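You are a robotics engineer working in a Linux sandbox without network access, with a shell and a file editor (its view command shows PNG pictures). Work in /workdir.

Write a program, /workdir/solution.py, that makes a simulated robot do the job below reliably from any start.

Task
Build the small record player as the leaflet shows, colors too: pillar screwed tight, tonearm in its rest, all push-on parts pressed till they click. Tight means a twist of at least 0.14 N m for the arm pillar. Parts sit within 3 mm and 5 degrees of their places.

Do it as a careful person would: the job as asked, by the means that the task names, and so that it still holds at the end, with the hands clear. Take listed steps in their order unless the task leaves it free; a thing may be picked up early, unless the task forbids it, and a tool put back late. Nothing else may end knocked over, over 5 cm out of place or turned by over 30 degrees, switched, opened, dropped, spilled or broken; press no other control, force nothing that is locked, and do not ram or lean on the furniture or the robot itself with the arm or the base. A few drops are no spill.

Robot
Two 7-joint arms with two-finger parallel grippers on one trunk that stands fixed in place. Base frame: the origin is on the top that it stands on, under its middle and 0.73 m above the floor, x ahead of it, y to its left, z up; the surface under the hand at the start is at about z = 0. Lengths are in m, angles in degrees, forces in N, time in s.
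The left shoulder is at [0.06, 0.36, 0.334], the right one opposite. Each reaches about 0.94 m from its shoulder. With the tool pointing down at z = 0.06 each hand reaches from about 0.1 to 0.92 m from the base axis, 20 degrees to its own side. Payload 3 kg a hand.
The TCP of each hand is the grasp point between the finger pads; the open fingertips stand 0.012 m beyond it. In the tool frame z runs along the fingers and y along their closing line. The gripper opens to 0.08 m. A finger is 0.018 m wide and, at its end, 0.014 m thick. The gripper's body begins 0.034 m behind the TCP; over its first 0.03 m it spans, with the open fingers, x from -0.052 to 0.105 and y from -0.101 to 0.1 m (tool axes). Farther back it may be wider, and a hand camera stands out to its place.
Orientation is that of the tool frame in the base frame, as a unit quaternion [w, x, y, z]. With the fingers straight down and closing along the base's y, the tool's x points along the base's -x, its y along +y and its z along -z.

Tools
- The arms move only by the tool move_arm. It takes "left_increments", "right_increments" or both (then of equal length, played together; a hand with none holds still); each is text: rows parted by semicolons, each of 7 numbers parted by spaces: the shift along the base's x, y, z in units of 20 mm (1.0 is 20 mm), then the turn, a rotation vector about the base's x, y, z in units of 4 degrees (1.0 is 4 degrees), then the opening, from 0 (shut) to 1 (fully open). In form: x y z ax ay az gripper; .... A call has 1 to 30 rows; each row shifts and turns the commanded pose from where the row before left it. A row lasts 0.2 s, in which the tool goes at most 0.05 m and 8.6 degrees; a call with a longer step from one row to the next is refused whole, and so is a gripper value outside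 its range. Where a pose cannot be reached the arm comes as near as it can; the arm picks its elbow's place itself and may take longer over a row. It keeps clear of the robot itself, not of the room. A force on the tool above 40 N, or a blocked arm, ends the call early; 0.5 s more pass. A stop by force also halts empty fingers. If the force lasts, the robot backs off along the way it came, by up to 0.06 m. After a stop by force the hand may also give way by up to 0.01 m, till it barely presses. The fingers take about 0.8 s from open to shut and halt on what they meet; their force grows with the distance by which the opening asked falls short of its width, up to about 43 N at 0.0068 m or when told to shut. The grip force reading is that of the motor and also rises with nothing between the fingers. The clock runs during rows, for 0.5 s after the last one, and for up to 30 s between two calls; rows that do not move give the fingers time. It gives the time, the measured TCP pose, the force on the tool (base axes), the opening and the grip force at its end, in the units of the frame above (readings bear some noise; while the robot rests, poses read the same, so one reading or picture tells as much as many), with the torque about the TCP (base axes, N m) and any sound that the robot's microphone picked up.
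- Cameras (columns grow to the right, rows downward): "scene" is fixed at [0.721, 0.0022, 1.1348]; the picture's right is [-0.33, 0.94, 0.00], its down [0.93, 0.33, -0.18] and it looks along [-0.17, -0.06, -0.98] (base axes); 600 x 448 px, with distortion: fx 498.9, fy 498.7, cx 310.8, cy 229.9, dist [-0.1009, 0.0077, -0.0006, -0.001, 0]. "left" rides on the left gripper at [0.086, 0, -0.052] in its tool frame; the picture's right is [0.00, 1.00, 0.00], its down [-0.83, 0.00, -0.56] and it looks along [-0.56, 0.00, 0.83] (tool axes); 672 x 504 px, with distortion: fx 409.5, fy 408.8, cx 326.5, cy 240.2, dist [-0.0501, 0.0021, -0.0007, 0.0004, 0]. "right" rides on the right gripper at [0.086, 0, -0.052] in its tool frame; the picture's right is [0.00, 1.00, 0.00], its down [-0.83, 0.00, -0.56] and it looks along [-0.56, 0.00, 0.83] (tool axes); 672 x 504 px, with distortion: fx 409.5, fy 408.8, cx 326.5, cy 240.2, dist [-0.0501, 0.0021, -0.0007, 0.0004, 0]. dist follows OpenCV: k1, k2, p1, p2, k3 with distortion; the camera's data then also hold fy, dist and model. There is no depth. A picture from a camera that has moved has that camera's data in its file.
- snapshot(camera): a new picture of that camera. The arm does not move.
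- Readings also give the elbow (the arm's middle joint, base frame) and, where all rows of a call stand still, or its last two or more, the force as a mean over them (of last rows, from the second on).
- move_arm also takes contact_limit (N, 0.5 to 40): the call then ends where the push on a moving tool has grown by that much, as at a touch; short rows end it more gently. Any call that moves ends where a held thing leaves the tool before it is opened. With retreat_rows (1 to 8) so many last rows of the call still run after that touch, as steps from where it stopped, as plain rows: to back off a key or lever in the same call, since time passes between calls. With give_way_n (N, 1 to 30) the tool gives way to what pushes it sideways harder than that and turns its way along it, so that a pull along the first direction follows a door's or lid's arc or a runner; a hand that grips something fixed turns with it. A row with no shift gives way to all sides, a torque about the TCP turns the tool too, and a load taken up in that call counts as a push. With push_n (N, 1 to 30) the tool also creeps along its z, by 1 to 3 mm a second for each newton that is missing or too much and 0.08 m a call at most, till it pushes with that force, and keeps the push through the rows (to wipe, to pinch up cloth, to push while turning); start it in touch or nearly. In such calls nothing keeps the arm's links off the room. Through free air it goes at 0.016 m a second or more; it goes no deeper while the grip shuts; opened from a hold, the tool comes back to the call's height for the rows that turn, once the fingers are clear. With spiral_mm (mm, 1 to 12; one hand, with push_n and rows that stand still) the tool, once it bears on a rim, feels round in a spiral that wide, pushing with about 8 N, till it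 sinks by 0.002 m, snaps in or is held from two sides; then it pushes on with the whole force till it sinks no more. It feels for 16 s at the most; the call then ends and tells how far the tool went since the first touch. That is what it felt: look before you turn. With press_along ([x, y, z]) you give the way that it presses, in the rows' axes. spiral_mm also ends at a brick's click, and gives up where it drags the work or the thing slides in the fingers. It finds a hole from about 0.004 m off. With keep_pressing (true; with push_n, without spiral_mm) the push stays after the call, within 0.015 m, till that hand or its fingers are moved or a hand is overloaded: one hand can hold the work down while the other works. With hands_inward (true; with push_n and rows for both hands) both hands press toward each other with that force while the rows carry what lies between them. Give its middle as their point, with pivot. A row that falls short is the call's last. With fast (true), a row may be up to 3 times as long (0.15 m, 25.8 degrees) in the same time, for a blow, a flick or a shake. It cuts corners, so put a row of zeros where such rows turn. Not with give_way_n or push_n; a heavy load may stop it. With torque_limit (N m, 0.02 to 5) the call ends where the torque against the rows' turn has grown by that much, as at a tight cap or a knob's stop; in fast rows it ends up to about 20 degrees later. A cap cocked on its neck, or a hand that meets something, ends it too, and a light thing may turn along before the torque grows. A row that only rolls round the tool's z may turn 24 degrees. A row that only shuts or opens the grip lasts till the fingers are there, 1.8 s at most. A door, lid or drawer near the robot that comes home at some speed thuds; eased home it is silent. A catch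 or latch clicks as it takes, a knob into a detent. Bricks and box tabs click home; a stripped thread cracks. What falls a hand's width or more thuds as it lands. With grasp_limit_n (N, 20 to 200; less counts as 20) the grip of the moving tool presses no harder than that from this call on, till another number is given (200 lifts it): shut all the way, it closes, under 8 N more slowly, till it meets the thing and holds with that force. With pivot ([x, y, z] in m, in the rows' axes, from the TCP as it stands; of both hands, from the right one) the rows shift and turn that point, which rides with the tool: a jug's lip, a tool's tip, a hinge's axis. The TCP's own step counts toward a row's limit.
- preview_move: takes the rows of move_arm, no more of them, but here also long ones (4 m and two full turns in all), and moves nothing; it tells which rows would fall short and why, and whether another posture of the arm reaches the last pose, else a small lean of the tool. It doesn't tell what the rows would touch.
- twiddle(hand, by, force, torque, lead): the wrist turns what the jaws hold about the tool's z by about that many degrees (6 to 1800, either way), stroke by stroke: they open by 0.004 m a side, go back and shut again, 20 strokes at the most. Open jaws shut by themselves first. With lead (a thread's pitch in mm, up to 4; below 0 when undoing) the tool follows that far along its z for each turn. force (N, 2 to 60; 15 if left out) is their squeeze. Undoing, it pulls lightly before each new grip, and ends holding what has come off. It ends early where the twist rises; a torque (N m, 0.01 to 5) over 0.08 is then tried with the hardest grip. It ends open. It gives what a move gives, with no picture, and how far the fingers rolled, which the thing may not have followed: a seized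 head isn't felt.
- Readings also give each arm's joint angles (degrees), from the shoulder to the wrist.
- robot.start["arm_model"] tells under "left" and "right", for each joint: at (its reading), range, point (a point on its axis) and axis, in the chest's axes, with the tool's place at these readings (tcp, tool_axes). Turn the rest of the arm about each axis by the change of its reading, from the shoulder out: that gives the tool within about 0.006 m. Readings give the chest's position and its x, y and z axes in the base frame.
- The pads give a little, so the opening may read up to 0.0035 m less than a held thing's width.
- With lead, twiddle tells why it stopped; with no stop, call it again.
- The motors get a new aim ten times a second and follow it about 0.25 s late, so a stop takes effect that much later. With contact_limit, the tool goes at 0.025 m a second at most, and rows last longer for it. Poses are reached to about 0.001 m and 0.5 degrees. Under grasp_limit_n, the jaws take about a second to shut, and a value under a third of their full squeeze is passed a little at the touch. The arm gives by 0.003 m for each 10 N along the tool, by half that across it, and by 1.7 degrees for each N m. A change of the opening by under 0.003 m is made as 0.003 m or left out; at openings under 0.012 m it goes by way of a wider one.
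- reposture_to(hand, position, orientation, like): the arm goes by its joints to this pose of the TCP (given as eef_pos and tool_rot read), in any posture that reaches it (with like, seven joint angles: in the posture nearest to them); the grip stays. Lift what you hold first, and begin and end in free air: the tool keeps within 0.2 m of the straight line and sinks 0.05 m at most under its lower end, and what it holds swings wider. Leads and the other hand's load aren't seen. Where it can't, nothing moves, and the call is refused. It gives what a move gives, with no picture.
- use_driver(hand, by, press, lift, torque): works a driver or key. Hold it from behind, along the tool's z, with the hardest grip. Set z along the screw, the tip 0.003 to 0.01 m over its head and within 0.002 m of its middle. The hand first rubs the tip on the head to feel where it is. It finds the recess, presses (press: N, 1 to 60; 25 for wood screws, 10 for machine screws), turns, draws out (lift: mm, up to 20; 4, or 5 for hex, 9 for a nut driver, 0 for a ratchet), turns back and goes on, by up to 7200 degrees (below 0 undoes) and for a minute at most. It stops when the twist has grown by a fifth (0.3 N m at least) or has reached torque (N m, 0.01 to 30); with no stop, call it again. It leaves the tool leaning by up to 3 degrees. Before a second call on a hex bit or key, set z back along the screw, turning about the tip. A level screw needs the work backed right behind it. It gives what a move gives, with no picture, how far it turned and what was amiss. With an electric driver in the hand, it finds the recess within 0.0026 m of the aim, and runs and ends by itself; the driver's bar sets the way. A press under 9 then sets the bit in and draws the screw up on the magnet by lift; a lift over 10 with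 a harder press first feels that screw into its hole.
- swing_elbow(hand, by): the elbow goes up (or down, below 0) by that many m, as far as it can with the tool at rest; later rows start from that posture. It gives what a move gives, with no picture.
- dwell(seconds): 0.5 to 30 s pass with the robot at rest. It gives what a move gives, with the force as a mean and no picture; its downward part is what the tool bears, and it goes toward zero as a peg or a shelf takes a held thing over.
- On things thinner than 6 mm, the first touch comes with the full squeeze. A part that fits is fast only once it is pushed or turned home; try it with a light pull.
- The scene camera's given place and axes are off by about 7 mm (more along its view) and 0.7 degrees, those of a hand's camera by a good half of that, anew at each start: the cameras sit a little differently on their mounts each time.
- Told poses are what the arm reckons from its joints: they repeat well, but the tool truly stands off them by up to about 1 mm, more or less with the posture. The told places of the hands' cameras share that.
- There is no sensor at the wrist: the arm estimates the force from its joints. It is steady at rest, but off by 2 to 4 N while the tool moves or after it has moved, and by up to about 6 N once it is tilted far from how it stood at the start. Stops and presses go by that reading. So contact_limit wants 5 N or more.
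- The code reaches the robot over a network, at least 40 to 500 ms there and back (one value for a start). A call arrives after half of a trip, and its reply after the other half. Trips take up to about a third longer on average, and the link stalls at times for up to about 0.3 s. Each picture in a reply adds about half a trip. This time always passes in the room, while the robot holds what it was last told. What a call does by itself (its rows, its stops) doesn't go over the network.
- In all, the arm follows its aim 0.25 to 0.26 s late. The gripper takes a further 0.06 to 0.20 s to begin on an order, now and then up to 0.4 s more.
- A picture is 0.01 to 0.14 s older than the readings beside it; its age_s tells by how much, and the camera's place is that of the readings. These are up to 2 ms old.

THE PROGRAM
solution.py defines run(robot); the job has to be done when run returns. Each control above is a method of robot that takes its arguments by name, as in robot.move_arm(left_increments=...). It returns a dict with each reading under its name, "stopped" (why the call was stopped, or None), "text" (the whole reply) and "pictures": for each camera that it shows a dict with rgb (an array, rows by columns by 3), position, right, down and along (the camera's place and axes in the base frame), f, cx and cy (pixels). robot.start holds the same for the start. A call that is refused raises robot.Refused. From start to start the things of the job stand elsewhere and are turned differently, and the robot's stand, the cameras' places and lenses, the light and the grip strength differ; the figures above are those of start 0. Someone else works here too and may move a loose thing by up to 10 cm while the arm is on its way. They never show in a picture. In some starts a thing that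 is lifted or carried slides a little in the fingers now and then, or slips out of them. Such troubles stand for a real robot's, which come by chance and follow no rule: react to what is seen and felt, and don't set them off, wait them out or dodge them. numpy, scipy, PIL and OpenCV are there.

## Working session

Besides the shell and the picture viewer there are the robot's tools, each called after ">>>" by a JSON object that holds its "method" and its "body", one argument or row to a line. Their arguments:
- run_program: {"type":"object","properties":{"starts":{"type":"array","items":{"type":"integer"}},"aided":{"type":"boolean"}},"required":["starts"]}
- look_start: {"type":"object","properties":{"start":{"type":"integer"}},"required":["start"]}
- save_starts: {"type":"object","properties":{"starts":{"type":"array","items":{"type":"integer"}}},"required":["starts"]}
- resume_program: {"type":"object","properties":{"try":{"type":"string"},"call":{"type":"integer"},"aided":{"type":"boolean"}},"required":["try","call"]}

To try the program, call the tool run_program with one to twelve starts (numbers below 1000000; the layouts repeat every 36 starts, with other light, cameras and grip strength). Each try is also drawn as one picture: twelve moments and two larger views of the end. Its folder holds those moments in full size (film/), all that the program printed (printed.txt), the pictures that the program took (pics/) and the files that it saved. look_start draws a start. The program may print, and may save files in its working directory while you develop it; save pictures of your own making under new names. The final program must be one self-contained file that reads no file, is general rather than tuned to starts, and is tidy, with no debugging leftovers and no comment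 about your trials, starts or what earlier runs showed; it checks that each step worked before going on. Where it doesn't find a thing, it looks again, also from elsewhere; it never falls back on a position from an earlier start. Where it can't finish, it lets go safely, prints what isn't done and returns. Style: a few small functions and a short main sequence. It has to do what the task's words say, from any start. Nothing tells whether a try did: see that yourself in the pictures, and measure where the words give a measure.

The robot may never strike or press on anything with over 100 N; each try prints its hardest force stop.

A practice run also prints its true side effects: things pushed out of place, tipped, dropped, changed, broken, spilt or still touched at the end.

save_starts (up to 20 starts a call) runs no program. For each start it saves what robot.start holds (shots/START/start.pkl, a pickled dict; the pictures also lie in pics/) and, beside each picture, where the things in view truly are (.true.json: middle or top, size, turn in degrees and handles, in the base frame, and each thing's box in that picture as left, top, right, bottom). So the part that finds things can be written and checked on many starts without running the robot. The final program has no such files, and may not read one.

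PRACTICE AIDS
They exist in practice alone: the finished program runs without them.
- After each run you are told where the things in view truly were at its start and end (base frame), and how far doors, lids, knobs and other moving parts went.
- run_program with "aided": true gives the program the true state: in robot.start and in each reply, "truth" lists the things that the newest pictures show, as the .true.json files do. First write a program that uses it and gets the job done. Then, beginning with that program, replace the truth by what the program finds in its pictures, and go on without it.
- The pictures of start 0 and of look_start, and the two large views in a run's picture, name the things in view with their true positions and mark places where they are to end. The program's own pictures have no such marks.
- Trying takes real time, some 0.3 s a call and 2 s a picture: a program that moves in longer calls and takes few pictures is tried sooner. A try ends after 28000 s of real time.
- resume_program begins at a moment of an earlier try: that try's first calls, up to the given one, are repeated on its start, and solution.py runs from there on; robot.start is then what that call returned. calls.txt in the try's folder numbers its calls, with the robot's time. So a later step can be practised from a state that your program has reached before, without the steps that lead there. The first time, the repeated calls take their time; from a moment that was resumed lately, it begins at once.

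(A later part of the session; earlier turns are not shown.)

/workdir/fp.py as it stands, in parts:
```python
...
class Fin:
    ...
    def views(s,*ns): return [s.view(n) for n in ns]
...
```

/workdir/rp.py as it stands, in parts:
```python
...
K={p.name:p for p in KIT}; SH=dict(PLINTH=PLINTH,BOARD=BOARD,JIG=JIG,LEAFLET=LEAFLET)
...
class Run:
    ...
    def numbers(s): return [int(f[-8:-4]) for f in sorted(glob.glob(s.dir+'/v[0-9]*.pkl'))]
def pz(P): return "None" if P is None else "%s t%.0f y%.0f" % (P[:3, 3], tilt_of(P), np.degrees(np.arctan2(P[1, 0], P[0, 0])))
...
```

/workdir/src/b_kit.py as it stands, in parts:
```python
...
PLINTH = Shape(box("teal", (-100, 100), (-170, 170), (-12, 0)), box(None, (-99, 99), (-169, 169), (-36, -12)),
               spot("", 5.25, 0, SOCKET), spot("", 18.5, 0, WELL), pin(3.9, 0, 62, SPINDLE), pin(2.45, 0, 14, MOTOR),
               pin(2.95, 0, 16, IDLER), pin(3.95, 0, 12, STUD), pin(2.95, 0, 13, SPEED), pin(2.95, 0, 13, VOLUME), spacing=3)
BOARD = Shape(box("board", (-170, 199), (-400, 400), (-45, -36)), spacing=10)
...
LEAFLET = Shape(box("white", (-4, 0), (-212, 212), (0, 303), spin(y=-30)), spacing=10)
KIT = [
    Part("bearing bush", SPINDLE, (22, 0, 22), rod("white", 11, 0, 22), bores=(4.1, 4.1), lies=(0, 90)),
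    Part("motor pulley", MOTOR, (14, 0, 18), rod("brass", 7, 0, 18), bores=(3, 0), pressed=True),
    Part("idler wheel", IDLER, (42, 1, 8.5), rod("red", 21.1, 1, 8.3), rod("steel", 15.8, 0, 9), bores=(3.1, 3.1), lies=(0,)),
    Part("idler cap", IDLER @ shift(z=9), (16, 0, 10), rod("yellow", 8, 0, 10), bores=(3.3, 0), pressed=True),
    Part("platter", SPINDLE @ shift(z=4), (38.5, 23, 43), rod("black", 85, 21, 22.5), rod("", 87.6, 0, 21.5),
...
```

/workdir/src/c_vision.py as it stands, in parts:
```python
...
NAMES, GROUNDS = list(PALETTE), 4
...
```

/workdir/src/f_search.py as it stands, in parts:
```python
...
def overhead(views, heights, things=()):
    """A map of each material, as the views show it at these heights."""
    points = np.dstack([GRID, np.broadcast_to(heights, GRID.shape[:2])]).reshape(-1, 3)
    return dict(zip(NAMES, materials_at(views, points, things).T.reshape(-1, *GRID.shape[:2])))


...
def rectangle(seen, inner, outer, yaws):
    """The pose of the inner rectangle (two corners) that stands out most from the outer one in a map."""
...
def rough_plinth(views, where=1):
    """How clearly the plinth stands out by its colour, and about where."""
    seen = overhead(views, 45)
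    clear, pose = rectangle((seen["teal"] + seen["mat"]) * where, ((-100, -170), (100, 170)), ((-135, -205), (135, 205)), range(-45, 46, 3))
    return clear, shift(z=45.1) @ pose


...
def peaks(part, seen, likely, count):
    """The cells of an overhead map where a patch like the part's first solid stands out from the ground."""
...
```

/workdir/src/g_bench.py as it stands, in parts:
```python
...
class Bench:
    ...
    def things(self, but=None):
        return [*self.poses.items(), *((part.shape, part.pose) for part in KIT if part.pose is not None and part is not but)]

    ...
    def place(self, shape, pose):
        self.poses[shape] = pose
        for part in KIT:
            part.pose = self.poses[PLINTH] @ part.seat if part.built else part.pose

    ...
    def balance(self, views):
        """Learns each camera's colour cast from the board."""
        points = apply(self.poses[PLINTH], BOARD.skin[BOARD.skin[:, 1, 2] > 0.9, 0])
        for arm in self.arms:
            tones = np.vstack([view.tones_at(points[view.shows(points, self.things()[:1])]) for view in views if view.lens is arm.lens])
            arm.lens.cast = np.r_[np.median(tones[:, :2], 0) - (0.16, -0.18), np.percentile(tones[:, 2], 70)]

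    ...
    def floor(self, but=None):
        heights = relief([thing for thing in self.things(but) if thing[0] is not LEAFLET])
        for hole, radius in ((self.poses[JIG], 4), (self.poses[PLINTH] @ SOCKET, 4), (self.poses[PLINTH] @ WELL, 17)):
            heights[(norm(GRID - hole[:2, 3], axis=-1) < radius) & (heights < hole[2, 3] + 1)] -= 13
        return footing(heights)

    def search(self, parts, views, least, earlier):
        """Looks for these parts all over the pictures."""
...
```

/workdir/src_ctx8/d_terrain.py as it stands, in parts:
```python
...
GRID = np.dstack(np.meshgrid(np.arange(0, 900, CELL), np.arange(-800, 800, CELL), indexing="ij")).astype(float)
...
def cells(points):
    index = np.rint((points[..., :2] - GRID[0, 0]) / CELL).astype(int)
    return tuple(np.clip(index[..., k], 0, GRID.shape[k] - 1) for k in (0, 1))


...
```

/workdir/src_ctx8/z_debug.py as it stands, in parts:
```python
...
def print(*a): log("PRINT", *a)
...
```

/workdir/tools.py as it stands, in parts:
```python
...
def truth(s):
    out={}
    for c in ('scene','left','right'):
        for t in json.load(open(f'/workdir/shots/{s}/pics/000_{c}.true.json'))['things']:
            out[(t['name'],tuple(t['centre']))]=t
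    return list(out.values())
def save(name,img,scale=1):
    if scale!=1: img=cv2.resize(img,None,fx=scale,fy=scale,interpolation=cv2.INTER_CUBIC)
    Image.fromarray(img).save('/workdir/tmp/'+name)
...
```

```bash
cd /workdir; cat src/c_vision.py; cat t1.py t2.py rp.py; ls runs/020*; cat runs/020_start289*/printed.txt
```

```text
# ---------------------------------------------------------------- pictures

# Each material from shade to glare, as log(red / green), log(blue / green) and log brightness against the board,
# and how much it spreads about that line.
PALETTE = {
    "board": (0.025, [(0.18, -0.27, -2.4), (0.18, -0.22, -1), (0.16, -0.18, 0), (0.13, -0.15, 0.3)]),
    "wood": (0.04, [(0.25, -0.5, -1.5), (0.22, -0.41, 0.1), (0.1, -0.3, 0.4), (0.06, -0.22, 0.48)]),
    "mat": (0.035, [(-0.3, -0.16, -1.6), (-0.31, -0.11, -0.1), (-0.19, -0.08, 0.15)]),
    "teal": (0.04, [(-0.38, -0.12, -1.6), (-0.38, -0.04, 0.2), (-0.2, 0, 0.55), (-0.08, 0, 0.6)]),
    "black": (0.045, [(0.07, -0.12, -2.6), (0.08, -0.05, -1.2), (0.01, 0, -0.9), (0, 0, -0.4)]),
    "white": (0.035, [(0.06, -0.12, -0.7), (0.03, -0.07, 0), (0, 0, 0.7)]),
    "cream": (0.033, [(0.06, -0.18, -0.8), (0.025, -0.13, -0.1), (0, -0.11, 0.5), (0, -0.03, 0.62)]),
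    "steel": (0.04, [(0.08, -0.12, -1.6), (0.01, -0.02, -0.7), (0, 0, 0.7)]),
    "chrome": (0.04, [(0.01, -0.02, -0.3), (0, 0, 0.7)]),
    "yellow": (0.08, [(0.25, -1.25, -1.8), (0.12, -1.1, -0.1), (0.02, -0.75, 0.33), (-0.01, -0.2, 0.52)]),
    "brass": (0.08, [(0.38, -1.0, -1.8), (0.22, -0.75, -0.3), (0.15, -0.62, 0.2), (0, -0.3, 0.45), (0, 0, 0.6)]),
    "orange": (0.09, [(0.68, -1.0, -2), (0.63, -0.85, -0.1), (0.35, -0.45, 0.25)]),
    "red": (0.11, [(1.15, -0.15, -2.2), (0.9, -0.15, -0.6), (0.6, -0.1, 0), (0.3, -0.03, 0.35)]),
    "blue": (0.08, [(-0.12, 0.28, -2), (-0.36, 0.48, -0.25), (-0.12, 0.27, 0.3)]),
}
NAMES, GROUNDS = list(PALETTE), 4
TONES = np.arange(-0.7, 1.5, 0.02), np.arange(-1.6, 0.7, 0.02), np.arange(-3, 1, 0.2)


def palette_table():
    """For each tone, how well it stands for each material rather than for any other."""
    likeness = []
    for spread, line in PALETTE.values():
        stops = np.vstack([np.linspace(a, b, 8) for a, b in zip(line, line[1:])])
        bells = [np.exp(-0.5 * ((tones - stops[:, k, None]) / width) ** 2) for k, (tones, width) in enumerate(zip(TONES, (spread, spread, 0.2)))]
        likeness.append(np.max([np.einsum("i,j,k", *bell).astype(np.float32) for bell in zip(*bells)], 0) * 0.04 / spread)
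    likeness = np.stack(likeness, -1)
    return likeness / (likeness[..., :GROUNDS].sum(-1) + likeness[..., GROUNDS:].max(-1) + 0.003)[..., None]


MATERIALS = palette_table()


def sample(image, pixels):
    flat = pixels.reshape(-1, 2).astype(np.float32)
    rows = np.vstack([flat, np.zeros((1000 - len(flat) % 1000, 2), np.float32)]).reshape(-1, 1000, 2)
    values = cv2.remap(image, rows, None, cv2.INTER_LINEAR)
    return values.reshape(-1, *image.shape[2:])[:len(flat)].reshape(pixels.shape[:-1] + image.shape[2:])


class View:
    """One picture of a hand's camera, with its edge and colour maps."""

    def __init__(self, picture, lens, opening):
        self.lens, self.opening, self.picture = lens, opening, picture
        self.told = np.eye(4)
        self.told[:3, :3] = Rotation.from_matrix(np.transpose([picture[k] for k in ("right", "down", "along")])).as_matrix()
        self.told[:3, 3] = np.array(picture["position"]) * 1000
        self.tool = self.told @ inv(MOUNT)
        self.size = np.array(picture["rgb"].shape[1::-1])
        rgb = cv2.GaussianBlur(picture["rgb"].astype(np.float32), (0, 0), 0.8)
        self.tones = np.log(rgb + 4) @ np.float32([[1, 0, 1 / 3], [-1, -1, 1 / 3], [0, 1, 1 / 3]])
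        root = np.log(rgb + 40)
        mixed = root - 0.6 * root.mean(2, keepdims=True)
        across, down = (cv2.Scharr(mixed, -1, *order) / 32 for order in ((1, 0), (0, 1)))
        self.edges = np.dstack([(across ** 2 + down ** 2).sum(2), (across ** 2 - down ** 2).sum(2),
                                2 * (across * down).sum(2)])
        self.grain = 3 * float(np.median(self.edges[..., 0])) + 0.006 ** 2
        self.fingers = [(shape, pose, self.frame_of(apply(pose, shape.corners))) for shape, pose in fingers(self.tool, opening)]

    def frame_of(self, points):
        pixels = self.project(points)
        return pixels.min(0) - 25, pixels.max(0) + 25

    @property
    def camera(self):
        return self.told @ self.lens.error

    def project(self, points):
        """Pixels of points; those out of the picture get a place far outside it."""
        local = apply(inv(self.camera), points)
        x, y = (np.clip(local[..., k] / np.maximum(local[..., 2], 1), -1.5, 1.5) for k in (0, 1))
        k1, k2, p1, p2, k3 = self.picture["dist"]
        r2 = x * x + y * y
        scale = 1 + r2 * (k1 + r2 * (k2 + r2 * k3))
        return np.stack([self.picture["cx"] + self.picture["f"] * (x * scale + 2 * p1 * x * y + p2 * (r2 + 2 * x * x)),
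                         self.picture["cy"] + self.picture["fy"] * (y * scale + 2 * p2 * x * y + p1 * (r2 + 2 * y * y))], -1)

    def drift(self, point, steps):
        """How far in the picture these steps move what is near the point."""
        return (self.project(point + steps) - self.project(point))[:, None]

    def materials(self, tones, which):
        index = [np.clip(np.rint((tones[..., k] - self.lens.cast[k] - axis[0]) / (axis[1] - axis[0])).astype(int), 0, len(axis) - 1)
                 for k, axis in enumerate(TONES)]
        return MATERIALS[(*index, which)]

    def along(self, edges, normal):
        """How purely (-1 to 1) and how strongly samples of the edge map run square to these normals."""
        nx, ny = normal[..., 0], normal[..., 1]
        aligned = edges[..., 1] * (nx * nx - ny * ny) + edges[..., 2] * 2 * nx * ny
        return aligned / (edges[..., 0] + self.grain), np.sqrt(np.maximum(aligned, 0))

    def tones_at(self, points):
        return sample(self.tones, self.project(points))

    def shows(self, points, things):
        """Which points are in the picture, and not behind a finger or one of the (shape, pose) things."""
        pixels = self.project(points)
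        seen = ((pixels > 4) & (pixels < self.size - 5)).all(-1)
        near = [(shape, pose) for shape, pose, (low, high) in self.fingers if ((pixels > low) & (pixels < high)).all(-1).any()]
        for shape, pose in [*things, *near]:
            local = apply(inv(pose), np.vstack([points[seen], self.camera[:3, 3]]))
            seen[seen] = shape.entry(local[:-1], local[-1] - local[:-1]) > 1
        return seen


class Outline:
    """The edges of a shape that a view shows."""

    def __init__(self, shape, pose, view, things):
        point, along, one, two = shape.edges.transpose(1, 0, 2)
        sight = unit(apply(inv(pose), view.camera[:3, 3]) - point)
        first, second = (sight * one).sum(1), (sight * two).sum(1)
        drawn = np.where((one * two).sum(1) < 0.8, np.maximum(first, second) > 0, first * second < 0)
        points, along = apply(pose, point[drawn]), along[drawn] @ pose[:3, :3].T
        seen = view.shows(points, [(shape, pose), *things])
        self.view, self.points = view, points[seen]
        self.pixels, ahead = view.project(np.stack([self.points, self.points + along[seen]]))
        self.tangent = ahead - self.pixels
        self.weight = np.minimum(norm(self.tangent, axis=1), 8) * np.where((first * second < 0)[drawn][seen], 1, 0.6)
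        self.normal = unit(self.tangent[:, ::-1] * (1, -1))

    def slopes(self, about, axes=np.eye(3)):
        """Pixels moved across each edge for a mm of shift or a degree of turn of the shape about a point."""
        gain = ((self.view.project(self.points[:, None] + np.eye(3) * 0.1) - self.pixels[:, None]) * self.normal[:, None]).sum(2) * 10
        return np.hstack([gain @ axes, np.radians(np.cross(self.points - about, gain)) @ axes])

    def misses(self, window):
        """How far the nearest clear edge of the picture lies from each sample, and how much that counts."""
        offsets = np.arange(-int(2.5 * window) - 1, int(2.5 * window) + 1.1, 0.5)
        line = self.pixels[:, None] + offsets[:, None] * self.normal[:, None]
        edges = sum(sample(self.view.edges, line + k * self.tangent[:, None]) for k in (-0.33, 0, 0.33)) / 3
        match, strength = self.view.along(edges, self.normal[:, None])
        before, peak, after = strength[:, :-2], strength[:, 1:-1], strength[:, 2:]
        merit = (peak >= before) * (peak > after) * np.maximum(match[:, 1:-1], 0) * peak ** 0.3
        rows, best = np.arange(len(peak)), (merit * np.exp(-0.5 * (offsets[1:-1] / window) ** 2)).argmax(1)
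        a, b, c = before[rows, best], peak[rows, best], after[rows, best]
        miss = offsets[best + 1] + np.clip(0.25 * (a - c) / (a - 2 * b + c - 1e-9), -0.3, 0.3)
        clear = (merit[rows, best] > 0) * match[rows, best + 1] ** 2
        return miss, self.weight / 8 * clear / (1 + (miss / window) ** 2) ** 2


class Lens:
    """What is learned about one hand's camera: the error of its mounting and its colour cast."""

    def __init__(self):
        self.error, self.cast = np.eye(4), np.array([0, 0, 4.95])


def refine(shape, pose, views, things, loose, windows=(3, 2, 1.5, 1.2), lenses=(), axes=np.eye(3)):
    """The pose that lays the shape's edges on those of the pictures; loose is how far it may be off, per axis.

    Each picture's told place may be a little off, and so may the mountings of the given lenses."""
    loose = np.r_[loose, [0.35] * 3 * len(views), [3, 3, 5, 0.5, 0.5, 0.5] * len(lenses)]
    total, first_lens = np.zeros(len(loose)), 6 + 3 * len(views)
    for window in windows:
        system, pull, about = np.diag(loose ** -2), -total / loose ** 2, apply(pose, shape.middle)
        for k, view in enumerate(views):
            own = slice(6 + 3 * k, 9 + 3 * k)
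            outline = Outline(shape, shift(*axes @ total[own]) @ pose, view, things)
            (miss, weight), slopes = outline.misses(window), np.zeros((len(outline.points), len(loose)))
            slopes[:, :6] = outline.slopes(about, axes)
            slopes[:, own] = slopes[:, :3]
            if lenses:
                start = first_lens + 6 * lenses.index(view.lens)
                slopes[:, start:start + 6] = -outline.slopes(view.camera[:3, 3], view.camera[:3, :3])
            system, pull = system + 4 * slopes.T @ (slopes * weight[:, None]), pull + 4 * slopes.T @ (weight * miss)
        step = np.linalg.solve(system, pull)
        pose, total = nudged(pose, np.r_[axes @ step[:3], axes @ step[3:6]], about), total + step
        for lens, change in zip(lenses, step[first_lens:].reshape(-1, 2, 3)):
            lens.error = lens.error @ frame(*change)
    return pose
from fp import *
r=Fin('020_start289'); b=r.b; p=K['motor pulley']; p.pose=None
V=r.views(*r.numbers[:18]); c=np.array([658,-512,10.]); th=b.things(); fl=b.floor()
f,P=examine(p,c,V,th,fl); B=best_views(V,c,th); print(f,pz(P),edge_fit(p.shape,P,B,th),colour_fit(p.shape,P,B,th),[a.lens.cast for a in b.arms])
seen=overhead(V,fl[...,1]+14,th); i,j=cells(c)
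print({k:round(float(v[i-2:i+3,j-2:j+3].mean()),2) for k,v in seen.items()})
taken=relief([(q.shape,q.pose) for q in KIT if q.pose is not None])>0
seen["board"] = np.maximum(seen["board"], (b.beyond() | taken) * (1 - seen["wood"]))
print([tuple(GRID[k]) for k in peaks(p,seen,np.abs(GRID[...,1]+100)<640,12)])
for v in B: print(v.number,v.tones_at(P[None,:3,3]+P[:3,2]*9+(0,0,5))-v.lens.cast)
br=cv2.resize((seen['brass'][i-80:i+40,j-80:j+40]*255).clip(0,255).astype(np.uint8),(330,330))
save('a.png',grid([draw(v,[],(),crop=(c,50),size=330) for v in B]+[draw(v,[(p.shape,P)],(),crop=(c,50),size=330) for v in B[:3]]+[np.dstack([br]*3)],4))
from rp import *
import re
r=Run('018_start219'); p=K['speaker']
for n0,n in ((603,645),(662,703),(990,1031),(1095,1135)):
    b=r.at(n); P0=p.pose; p.pose=None
    V=r.views(*[k for k in r.numbers() if n0<k<=n][-18:])
    t=[t for t in V[-1].truth if t['name']=='speaker unit']; c=np.array(t[0]['centre'])*1000 if t else c
    th=b.things(); fl=b.floor()
    f,P=examine(p,c,V,th,fl); g,Q=examine(p,apply(P0,p.shape.centres[0]),V,th,fl)
    b.search([p],V,0.6,{}); print(n,'true %.2f'%f,pz(P),'false %.2f'%g,pz(Q),'search %.2f'%p.fit,pz(p.pose),flush=True); del V
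for f in sorted(glob.glob('runs/01[5-8]*/log.txt')):
    txt=open(f).read(); m=re.search(r'==== speaker.*\ntour (\[.*\]).*\nlocate fit (\S+) .* (t\d+) y',txt)
    if m:
        r=Run(f.split('/')[1]); ns=eval(m[1]); b=r.at(ns[-1]+1); V=r.views(*ns); fit,P=examine(p,p.centre,V,b.things(p),b.floor(p),p.pose)
        print(f[5:17],m[3],m[2],'>%.2f t%.0f'%(fit,tilt_of(P)),end=' | ',flush=True)
"""replay helpers for runs with the debug layer"""
from dev import *
import pickle,glob,sys,time
np.set_printoptions(suppress=True,precision=2,linewidth=190)
K={p.name:p for p in KIT}; SH=dict(PLINTH=PLINTH,BOARD=BOARD,JIG=JIG,LEAFLET=LEAFLET)
class Rob:
    Refused=RuntimeError
class Run:
    def __init__(s,name):
        s.dir=glob.glob('/workdir/runs/%s*'%name)[0]; s.start=int(s.dir.split('start')[-1])
        r=Rob(); r.start=load(s.start%36); s.b=Bench(r); s.at(0)
    def at(s,call):
        fs=sorted(glob.glob(s.dir+'/s[0-9]*.pkl')); f=([f for f in fs if int(f.split('/')[-1][1:5])<=call] or fs[:1])[-1]
        d=pickle.load(open(f,'rb')); b=s.b; b.poses={SH[k]:v for k,v in d['poses'].items()}; b.clutter=d['clutter'].astype(np.float32)
        for p in KIT: p.pose,p.built=d['parts'][p.name]
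        for a in b.arms: a.lens.error,a.lens.cast=d['lens'][a.name]
        for a,e in zip(b.arms,getattr(s,'fix',())): a.lens.error=e.copy()
        s.d=d; return b
    def recal(s):
        b=s.at(58); far=s.views(*[n for n in s.numbers() if n<=58]); P=b.poses[PLINTH]
        for w in ((3,2,1.5,1),(1.5,1)): P=refine(PLINTH,P,far,(),(10,10,.3,.01,.01,2),w,[a.lens for a in b.arms])
        s.fix=[a.lens.error.copy() for a in b.arms]
    def view(s,n):
        p=pickle.load(open(s.dir+'/v%04d.pkl'%n,'rb')); p['rgb']=cv2.imdecode(p['rgb'],1)
        v=View(p,s.b.arms[p['hand']=='right'].lens,p['opening']); v.truth=p['truth']; v.number=n; return v
    def views(s,*ns): return [s.view(n) for n in ns]
    def numbers(s): return [int(f[-8:-4]) for f in sorted(glob.glob(s.dir+'/v[0-9]*.pkl'))]
def pz(P): return "None" if P is None else "%s t%.0f y%.0f" % (P[:3, 3], tilt_of(P), np.degrees(np.arctan2(P[1, 0], P[0, 0])))
def hmap(b,p,c,R=170,s=3,but=True):
    H=np.maximum(relief(b.things(p if but else None)),b.clutter); i,j=cells(np.array(c)); n=R//2
    H=np.pad(H,n)[i:i+2*n,j:j+2*n]; im=cv2.applyColorMap(np.clip(H*2.3,0,255).astype(np.uint8),cv2.COLORMAP_TURBO)[...,::-1]
    im=cv2.resize(im,None,fx=s,fy=s,interpolation=cv2.INTER_NEAREST); cv2.circle(im,(n*s,n*s),4,(255,255,255),1)
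    for a in range(10,2*n,15):
        for d in range(10,2*n,15): cv2.putText(im,'%d'%H[a,d],(d*s-8,a*s+4),0,.35,(255,255,255),1)
    return im
def ortho(V,c,z,things=(),R=170,s=3):
    n=R//2; g=np.dstack(np.meshgrid(*[np.arange(2*n*s)*2/s-R]*2,indexing='ij'))+c[:2]; P=np.insert(g,2,z,axis=2)
    return [sample(v.picture['rgb'],v.project(P)) for v in V]
runs/020_start288:
calls.txt
film
film.png
pics
printed.txt
solution.py

runs/020_start289:
calls.txt
film
film.png
pics
printed.txt
solution.py

runs/020_start292:
calls.txt
film
film.png
pics
printed.txt
solution.py

runs/020_start294:
calls.txt
film
film.png
pics
printed.txt
solution.py

runs/020_start295:
calls.txt
film
film.png
pics
printed.txt
solution.py

runs/020_start297:
calls.txt
film
film.png
pics
printed.txt
solution.py

runs/020_start298:
calls.txt
film
film.png
pics
printed.txt
solution.py

runs/020_start299:
calls.txt
film
film.png
pics
printed.txt
solution.py

runs/020_start301:
calls.txt
film
film.png
pics
printed.txt
solution.py

runs/020_start302:
calls.txt
film
film.png
pics
printed.txt
solution.py
Trying again: the motor pulley is not where it was
Trying again: the motor pulley is not where it was
Trying again: the motor pulley is not where it was
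Trying again: the motor pulley is not where it was
Trying again: the motor pulley is not where it was
Trying again: the motor pulley is not where it was
Trying again: the motor pulley is not where it was
Trying again: there is no free way for the right arm
Trying again: there is no free way for the right arm
Trying again: there is no free way for the right arm
Trying again: there is no free way for the right arm
Trying again: there is no free way for the right arm
Trying again: there is no free way for the right arm
Trying again: there is no free way for the right arm
Trying again: there is no free way for the right arm
Trying again: there is no free way for the right arm
Trying again: there is no free way for the right arm
Trying again: there is no free way for the right arm
Trying again: there is no free way for the right arm
Trying again: there is no free way for the right arm
Stopped: the motor pulley could not be built in
Not done: motor pulley, idler wheel, idler cap, platter, record weight, arm rest, arm pillar, tonearm, counterweight, pivot cap, speaker, orange knob, white knob, grille
```

```bash
cd /workdir; export OMP_NUM_THREADS=1 OPENBLAS_NUM_THREADS=1; cat dev.py | head -30; cat > t1.py <<'E'
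from fp import *
import dev
r=Fin('020_start289'); b=r.b; p=K['motor pulley']
for q in KIT: print(q.name,'%.2f'%q.fit,pz(q.pose))
p.pose=None
V=r.views(*r.numbers[:18]); c=np.array([658,-512,10.]); th=b.things(); fl=b.floor()
ex=dev.examine
def spy(part,place,*a,**k):
    out=ex(part,place,*a,**k); print('  ',part.name,place,'%.2f'%out[0],pz(out[1])); return out
dev.examine=spy
b.search([p],V,0.6,{})
print(p.fit,pz(p.pose))
for d in itertools.product((-4,0,4),(-4,0,4)):
    spy(p,c+(*d,0),V,th,fl)
E
time python3 t1.py
```

```text
import glob
exec(''.join(open(f).read() for f in sorted(glob.glob('/workdir/src/[a-y]_*.py'))))
from tools import pk, rep, save, grid, load, truth, ruled, warp, plinth as true_plinth
def draw(view,items,things=(),crop=None,scale=1,size=None):
    im=view.picture['rgb']; o=np.zeros(2)
    if crop is not None:
        c=view.project(np.array(crop[0],float)); r=int(crop[1]*view.picture['f']/norm(view.camera[:3,3]-crop[0]))
        o=np.round(c)-r; im=cv2.getRectSubPix(im,(2*r+1,2*r+1),tuple(np.round(c).astype(float))); scale=size/(2*r+1)
    im=cv2.resize(im,(size,size) if crop is not None else None,fx=scale,fy=scale,interpolation=cv2.INTER_CUBIC)
    im=(255*(im/255.)**0.75).astype(np.uint8)
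    for shape,pose in items:
        for p in Outline(shape,pose,view,things).pixels:
            q=(p-o+0.5)*scale-0.5; cv2.circle(im,(int(q[0]*8),int(q[1]*8)),6,(255,0,255),-1,cv2.LINE_AA,3)
    return im
bearing bush 1.44 [ 360.01 -149.88    9.05] t0 y1
motor pulley 0.77 [ 583.28 -639.26    1.15] t0 y-4
idler wheel 1.39 [ 525.61 -315.88    8.38] t0 y0
idler cap 1.42 [651.92 -64.79   8.5 ] t0 y-0
platter 1.53 [ 355.81 -441.62    7.77] t3 y14
record weight 1.51 [ 510.73 -420.11    8.31] t0 y0
arm rest 0.82 [373.43 288.17  21.53] t109 y-92
arm pillar 1.18 [358.96 -83.87  21.15] t90 y25
tonearm 1.32 [367.53 150.07   8.33] t0 y11
counterweight 1.32 [489.1  240.39   8.35] t0 y0
pivot cap 1.40 [371.69  55.99   7.56] t0 y-0
speaker 1.43 [618.43 217.25   7.46] t0 y-0
orange knob 1.47 [676.25 119.6    8.39] t0 y-1
white knob 1.31 [588.22 105.     8.32] t0 y-2
grille 1.32 [493.38 339.65  -1.5 ] t0 y-2
   motor pulley [ 502.   -430.     36.21] 0.76 [ 508.1  -435.86   27.01] t7 y48
   motor pulley [ 522.   -418.     36.21] 0.68 [ 525.45 -402.74   32.88] t90 y-130
   motor pulley [ 500.   -414.     36.21] 0.77 [ 504.79 -435.32   27.49] t20 y48
   motor pulley [ 356.   -442.     61.73] 0.47 [ 363.74 -438.48   53.82] t0 y-137
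   motor pulley [ 708. -730.   10.] 0.42 [ 702.54 -736.24    6.86] t90 y-89
   motor pulley [ 594. -692.   10.] 0.59 [ 596.85 -682.52    6.41] t90 y-6
   motor pulley [ 436. -502.   10.] 0.57 [ 424.17 -503.39   13.49] t90 y92
   motor pulley [ 366.   -150.     40.95] 0.55 [ 371.78 -143.66   34.73] t58 y-138
   motor pulley [ 526. -504.   10.] 0.52 [ 519.92 -507.9     3.48] t34 y41
   motor pulley [ 468. -500.   10.] 0.46 [ 467.2  -504.45    9.06] t67 y-9
   motor pulley [ 582. -636.   10.] 0.77 [ 583.28 -639.26    1.15] t0 y-4
   motor pulley [ 522. -638.   10.] 0.72 [ 513.76 -642.68    6.85] t90 y40
0.7701163177897014 [ 583.28 -639.26    1.15] t0 y-4
   motor pulley [ 654. -516.   10.] 1.09 [ 656.91 -509.83   19.58] t162 y132
   motor pulley [ 654. -512.   10.] 1.09 [ 656.91 -509.83   19.58] t162 y132
   motor pulley [ 654. -508.   10.] 1.09 [ 656.91 -509.83   19.58] t162 y132
   motor pulley [ 658. -516.   10.] 1.09 [ 656.91 -509.83   19.58] t162 y132
   motor pulley [ 658. -512.   10.] 1.09 [ 656.91 -509.83   19.58] t162 y132
   motor pulley [ 658. -508.   10.] 1.09 [ 656.91 -509.83   19.58] t162 y132
   motor pulley [ 662. -516.   10.] 1.09 [ 656.91 -509.83   19.58] t162 y132
   motor pulley [ 662. -512.   10.] 1.09 [ 656.91 -509.83   19.58] t162 y132
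   motor pulley [ 662. -508.   10.] 1.09 [ 656.91 -509.83   19.58] t162 y132
real	0m33.822s
user	0m32.874s
sys	0m0.212s
```

```bash
cd /workdir; export OMP_NUM_THREADS=1 OPENBLAS_NUM_THREADS=1; cat > t1.py <<'E'
from fp import *
import dev
r=Fin('020_start289'); b=r.b; p=K['motor pulley']
p.pose=None
V=r.views(*r.numbers[:18]); c=np.array([658,-512,10.])
print(pz(b.poses[BOARD]),pz(b.poses[LEAFLET]))
def spy(parts, views, things, floor, seen, likely, least, earlier):
    i,j=cells(c); print(likely[i,j],{k:round(float(v[i-2:i+3,j-2:j+3].mean()),2) for k,v in seen.items()})
    print([tuple(GRID[k]) for k in peaks(p,seen,likely,30)])
    print([tuple(GRID[k]) for k in peaks(p,seen,likely*0+1,30)])
    ims=[np.dstack([seen['brass'],likely*0.3,sum(seen[n] for n in NAMES[:4])*0.6])]
    save('a.png',(np.clip(ims[0],0,1)*255).astype(np.uint8))
dev.identify=spy
b.search([p],V,0.6,{})
E
rm -f tmp/*.png; time python3 t1.py
```

```text
[ 515.52 -100.89   44.68] t0 y0 [ 768. -350.    0.] t0 y0
0.0 {'board': 0.0, 'wood': 0.01, 'mat': 0.0, 'teal': 0.0, 'black': 0.0, 'white': 0.0, 'cream': 0.0, 'steel': 0.0, 'chrome': 0.0, 'yellow': 0.06, 'brass': 0.85, 'orange': 0.04, 'red': 0.0, 'blue': 0.0}
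[(np.float64(502.0), np.float64(-430.0)), (np.float64(522.0), np.float64(-418.0)), (np.float64(500.0), np.float64(-414.0)), (np.float64(356.0), np.float64(-442.0)), (np.float64(708.0), np.float64(-730.0)), (np.float64(594.0), np.float64(-692.0)), (np.float64(436.0), np.float64(-502.0)), (np.float64(366.0), np.float64(-150.0)), (np.float64(526.0), np.float64(-504.0)), (np.float64(468.0), np.float64(-500.0)), (np.float64(582.0), np.float64(-636.0)), (np.float64(522.0), np.float64(-638.0)), (np.float64(550.0), np.float64(-504.0)), (np.float64(644.0), np.float64(-68.0)), (np.float64(708.0), np.float64(-632.0)), (np.float64(754.0), np.float64(-702.0)), (np.float64(740.0), np.float64(-638.0)), (np.float64(502.0), np.float64(312.0)), (np.float64(746.0), np.float64(-664.0)), (np.float64(680.0), np.float64(-698.0)), (np.float64(710.0), np.float64(-570.0)), (np.float64(710.0), np.float64(-588.0)), (np.float64(726.0), np.float64(-656.0)), (np.float64(588.0), np.float64(-500.0)), (np.float64(210.0), np.float64(-480.0)), (np.float64(752.0), np.float64(-734.0)), (np.float64(210.0), np.float64(-496.0)), (np.float64(294.0), np.float64(104.0)), (np.float64(442.0), np.float64(-456.0)), (np.float64(474.0), np.float64(-638.0))]
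[(np.float64(502.0), np.float64(-430.0)), (np.float64(522.0), np.float64(-418.0)), (np.float64(500.0), np.float64(-414.0)), (np.float64(658.0), np.float64(-510.0)), (np.float64(356.0), np.float64(-442.0)), (np.float64(366.0), np.float64(-150.0)), (np.float64(708.0), np.float64(-772.0)), (np.float64(708.0), np.float64(-730.0)), (np.float64(82.0), np.float64(-546.0)), (np.float64(664.0), np.float64(-746.0)), (np.float64(594.0), np.float64(-692.0)), (np.float64(436.0), np.float64(-502.0)), (np.float64(646.0), np.float64(-68.0)), (np.float64(526.0), np.float64(-504.0)), (np.float64(468.0), np.float64(-500.0)), (np.float64(582.0), np.float64(-636.0)), (np.float64(506.0), np.float64(320.0)), (np.float64(522.0), np.float64(-638.0)), (np.float64(810.0), np.float64(-308.0)), (np.float64(550.0), np.float64(-504.0)), (np.float64(810.0), np.float64(-264.0)), (np.float64(708.0), np.float64(-632.0)), (np.float64(768.0), np.float64(-152.0)), (np.float64(710.0), np.float64(-540.0)), (np.float64(486.0), np.float64(316.0)), (np.float64(794.0), np.float64(-230.0)), (np.float64(866.0), np.float64(-324.0)), (np.float64(890.0), np.float64(-360.0)), (np.float64(782.0), np.float64(-168.0)), (np.float64(848.0), np.float64(-290.0))]
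real	0m7.609s
user	0m7.491s
sys	0m0.116s
```

```bash
cd /workdir; export OMP_NUM_THREADS=1 OPENBLAS_NUM_THREADS=1; cat tools.py | head -40; cat > t1.py <<'E'
from fp import *
for s in range(36):
    T=truth(s); 
    L=[t for t in T if 'leaf' in t['name'] or 'instr' in t['name']]; P=[t for t in T if 'plinth' in t['name']]
    print(s,[(t['name'],np.round(np.array(t.get('centre',t.get('middle')))*1000),t.get('turn')) for t in L+P])
E
python3 t1.py; cat t_leaf.py
```

```text
import pickle, json, glob, numpy as np, cv2
from PIL import Image
def load(s): return pickle.load(open(f'/workdir/shots/{s}/start.pkl','rb'))
def truth(s):
    out={}
    for c in ('scene','left','right'):
        for t in json.load(open(f'/workdir/shots/{s}/pics/000_{c}.true.json'))['things']:
            out[(t['name'],tuple(t['centre']))]=t
    return list(out.values())
def save(name,img,scale=1):
    if scale!=1: img=cv2.resize(img,None,fx=scale,fy=scale,interpolation=cv2.INTER_CUBIC)
    Image.fromarray(img).save('/workdir/tmp/'+name)
def grid(imgs,cols):
    h=max(i.shape[0] for i in imgs); w=max(i.shape[1] for i in imgs)
    rows=(len(imgs)+cols-1)//cols
    G=np.zeros((rows*h,cols*w,3),np.uint8)
    for k,i in enumerate(imgs):
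        G[k//cols*h:k//cols*h+i.shape[0],k%cols*w:k%cols*w+i.shape[1]]=i
    return G
def pk(run,n):
    r=pickle.load(open(glob.glob(f'/workdir/runs/{run}*/{n}.pkl')[0],'rb'))
    return list(r['pictures'].values())[0] if 'pictures' in r else r
def proj(p,P):
    P=np.asarray(P,float)-p['position']
    x=P@p['right']/(P@p['along']); y=P@p['down']/(P@p['along'])
    k1,k2,p1,p2,k3=p['dist']; r2=x*x+y*y; f=1+k1*r2+k2*r2*r2
    return np.stack([p['cx']+p['f']*(x*f+2*p1*x*y+p2*(r2+2*x*x)),p['cy']+p['fy']*(y*f+p1*(r2+2*y*y)+2*p2*x*y)],-1)
def warp(p,o,u,v,w,h):
    a,b=np.meshgrid(np.arange(w),np.arange(h))
    uv=proj(p,np.array(o)+a[...,None]*np.array(u)+b[...,None]*np.array(v)).astype(np.float32)
    return cv2.remap(p['rgb'],uv[...,0],uv[...,1],cv2.INTER_CUBIC)
def plinth(i):
    for t in truth(i):
        if 'plinth' in t['name']: return np.array(t['centre'])
    return {5:np.array([0.516,-0.1,.058]),25:np.array([0.516,-0.05,.058]),34:np.array([0.516,-0.1,.058])}[i%36]
from explib import q2R, rz, rx, ry, DOWN, Rot
def rep(run,n): return pickle.load(open(glob.glob(f'/workdir/runs/{run}*/{n}.pkl')[0],'rb'))
def ruled(p,o,u,v,a,b,s,step=10):
    """plane through o, mm ranges a (along u) and b (along v), s px per mm, with a grid"""
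    u,v=np.array(u,float),np.array(v,float)
0 [('player plinth', array([466., -50.,  58.]), None)]
1 [('player plinth', array([ 516., -100.,   58.]), None)]
2 [('player plinth', array([516.,   0.,  58.]), None)]
3 [('player plinth', array([516.,   0.,  58.]), None)]
4 [('player plinth', array([516.,   0.,  58.]), None)]
5 [('small record player leaflet', array([ 255., -188.,  133.]), None)]
6 [('player plinth', array([566.,  50.,  58.]), None)]
7 [('player plinth', array([516.,   0.,  58.]), None)]
8 [('player plinth', array([516.,  50.,  58.]), None)]
9 [('player plinth', array([516.,   0.,  58.]), None)]
10 [('player plinth', array([516.,  50.,  58.]), None)]
11 [('player plinth', array([516.,   0.,  58.]), None)]
12 [('player plinth', array([516.,   0.,  58.]), None)]
13 [('player plinth', array([516.,   0.,  58.]), None)]
14 [('player plinth', array([516.,   0.,  58.]), None)]
15 [('player plinth', array([516.,  50.,  58.]), None)]
16 [('player plinth', array([ 516., -100.,   58.]), None)]
17 [('player plinth', array([566.,  50.,  58.]), None)]
18 [('player plinth', array([516.,   0.,  58.]), None)]
19 [('player plinth', array([516.,   0.,  58.]), None)]
20 [('player plinth', array([516.,   0.,  58.]), None)]
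21 [('player plinth', array([566.,  50.,  58.]), None)]
22 [('player plinth', array([ 516., -100.,   58.]), None)]
23 [('player plinth', array([566., 100.,  58.]), None)]
24 [('player plinth', array([566.,  50.,  58.]), None)]
25 []
26 [('player plinth', array([516.,   0.,  58.]), None)]
27 [('player plinth', array([566.,  50.,  58.]), None)]
28 [('player plinth', array([516.,  50.,  58.]), None)]
29 [('player plinth', array([516.,  50.,  58.]), None)]
30 [('player plinth', array([516.,   0.,  58.]), None)]
31 [('player plinth', array([ 566., -150.,   58.]), None)]
32 [('player plinth', array([ 516., -100.,   58.]), None)]
33 [('player plinth', array([566., -50.,  58.]), None)]
34 []
35 [('player plinth', array([516.,   0.,  58.]), None)]
from sv import *
ims=[];out={}
for s in STARTS:
    V,T,lens,B=calibrated(s)
    views=[V['o_left'],V['o_right']]
    t0=time.time()
    m=overhead(views,45); c,P=rectangle(m['teal']+m['mat'],((-100,-170),(100,170)),((-135,-205),(135,205)),range(-6,7,3))
    P=shift(z=45.3)@P
    balance(V,lens,P)
    m=overhead(views,0); c2,L=rectangle(m['white'],((-40,-210),(0,210)),((-40,-240),(25,240)),range(-24,25,3))
    L2=refine(LEAFLET,L,list(V.values()),[(PLINTH,B)],(8,8,3,.01,3,3),(10,6,3,2))
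    print(s,'%.2f'%c,(P-B)[:2,3],turn_of(P)[2].round(),'%.2f'%c2,L[:3,3],turn_of(L)[2].round(),L2[:3,3],turn_of(L2),'%.2f %.1fs'%(edge_fit(LEAFLET,L2,views,[]),time.time()-t0))
    if s in(37,38,54,63): ims+=[draw(v,[(LEAFLET,L2)]) for v in views]
save('a.png',grid(ims,4),.5)
```

```bash
cd /workdir; export OMP_NUM_THREADS=1 OPENBLAS_NUM_THREADS=1; cat > t2.py <<'E'
from fp import *
r=Fin('020_start289'); b=r.b
V=r.views(*r.numbers[:2])
clear,pl=rough_plinth(V); b.place(PLINTH,pl); b.poses[BOARD]=pl
for a in b.arms: a.lens.error,a.lens.cast=np.eye(4),np.array([0,0,4.95])
b.balance(V); print([a.lens.cast for a in b.arms])
W=overhead(V,0)['white']
print(rectangle(W, ((-40, -210), (0, 210)), ((-40, -240), (25, 240)), range(-24, 25, 2)))
im=cv2.resize((np.dstack([W]*3)*255).clip(0,255).astype(np.uint8),(672,378))
save('a.png',np.vstack([np.hstack([v.picture['rgb'] for v in V]),np.hstack([im,im*0])]))
E
python3 t2.py
```

```text
[array([-0.  ,  0.  ,  4.61]), array([-0.  , -0.01,  5.11])]
(np.float32(0.5102885), array([[   1.,    0.,    0.,  768.],
       [   0.,    1.,    0., -350.],
       [   0.,    0.,    1.,    0.],
       [   0.,    0.,    0.,    1.]]))
```

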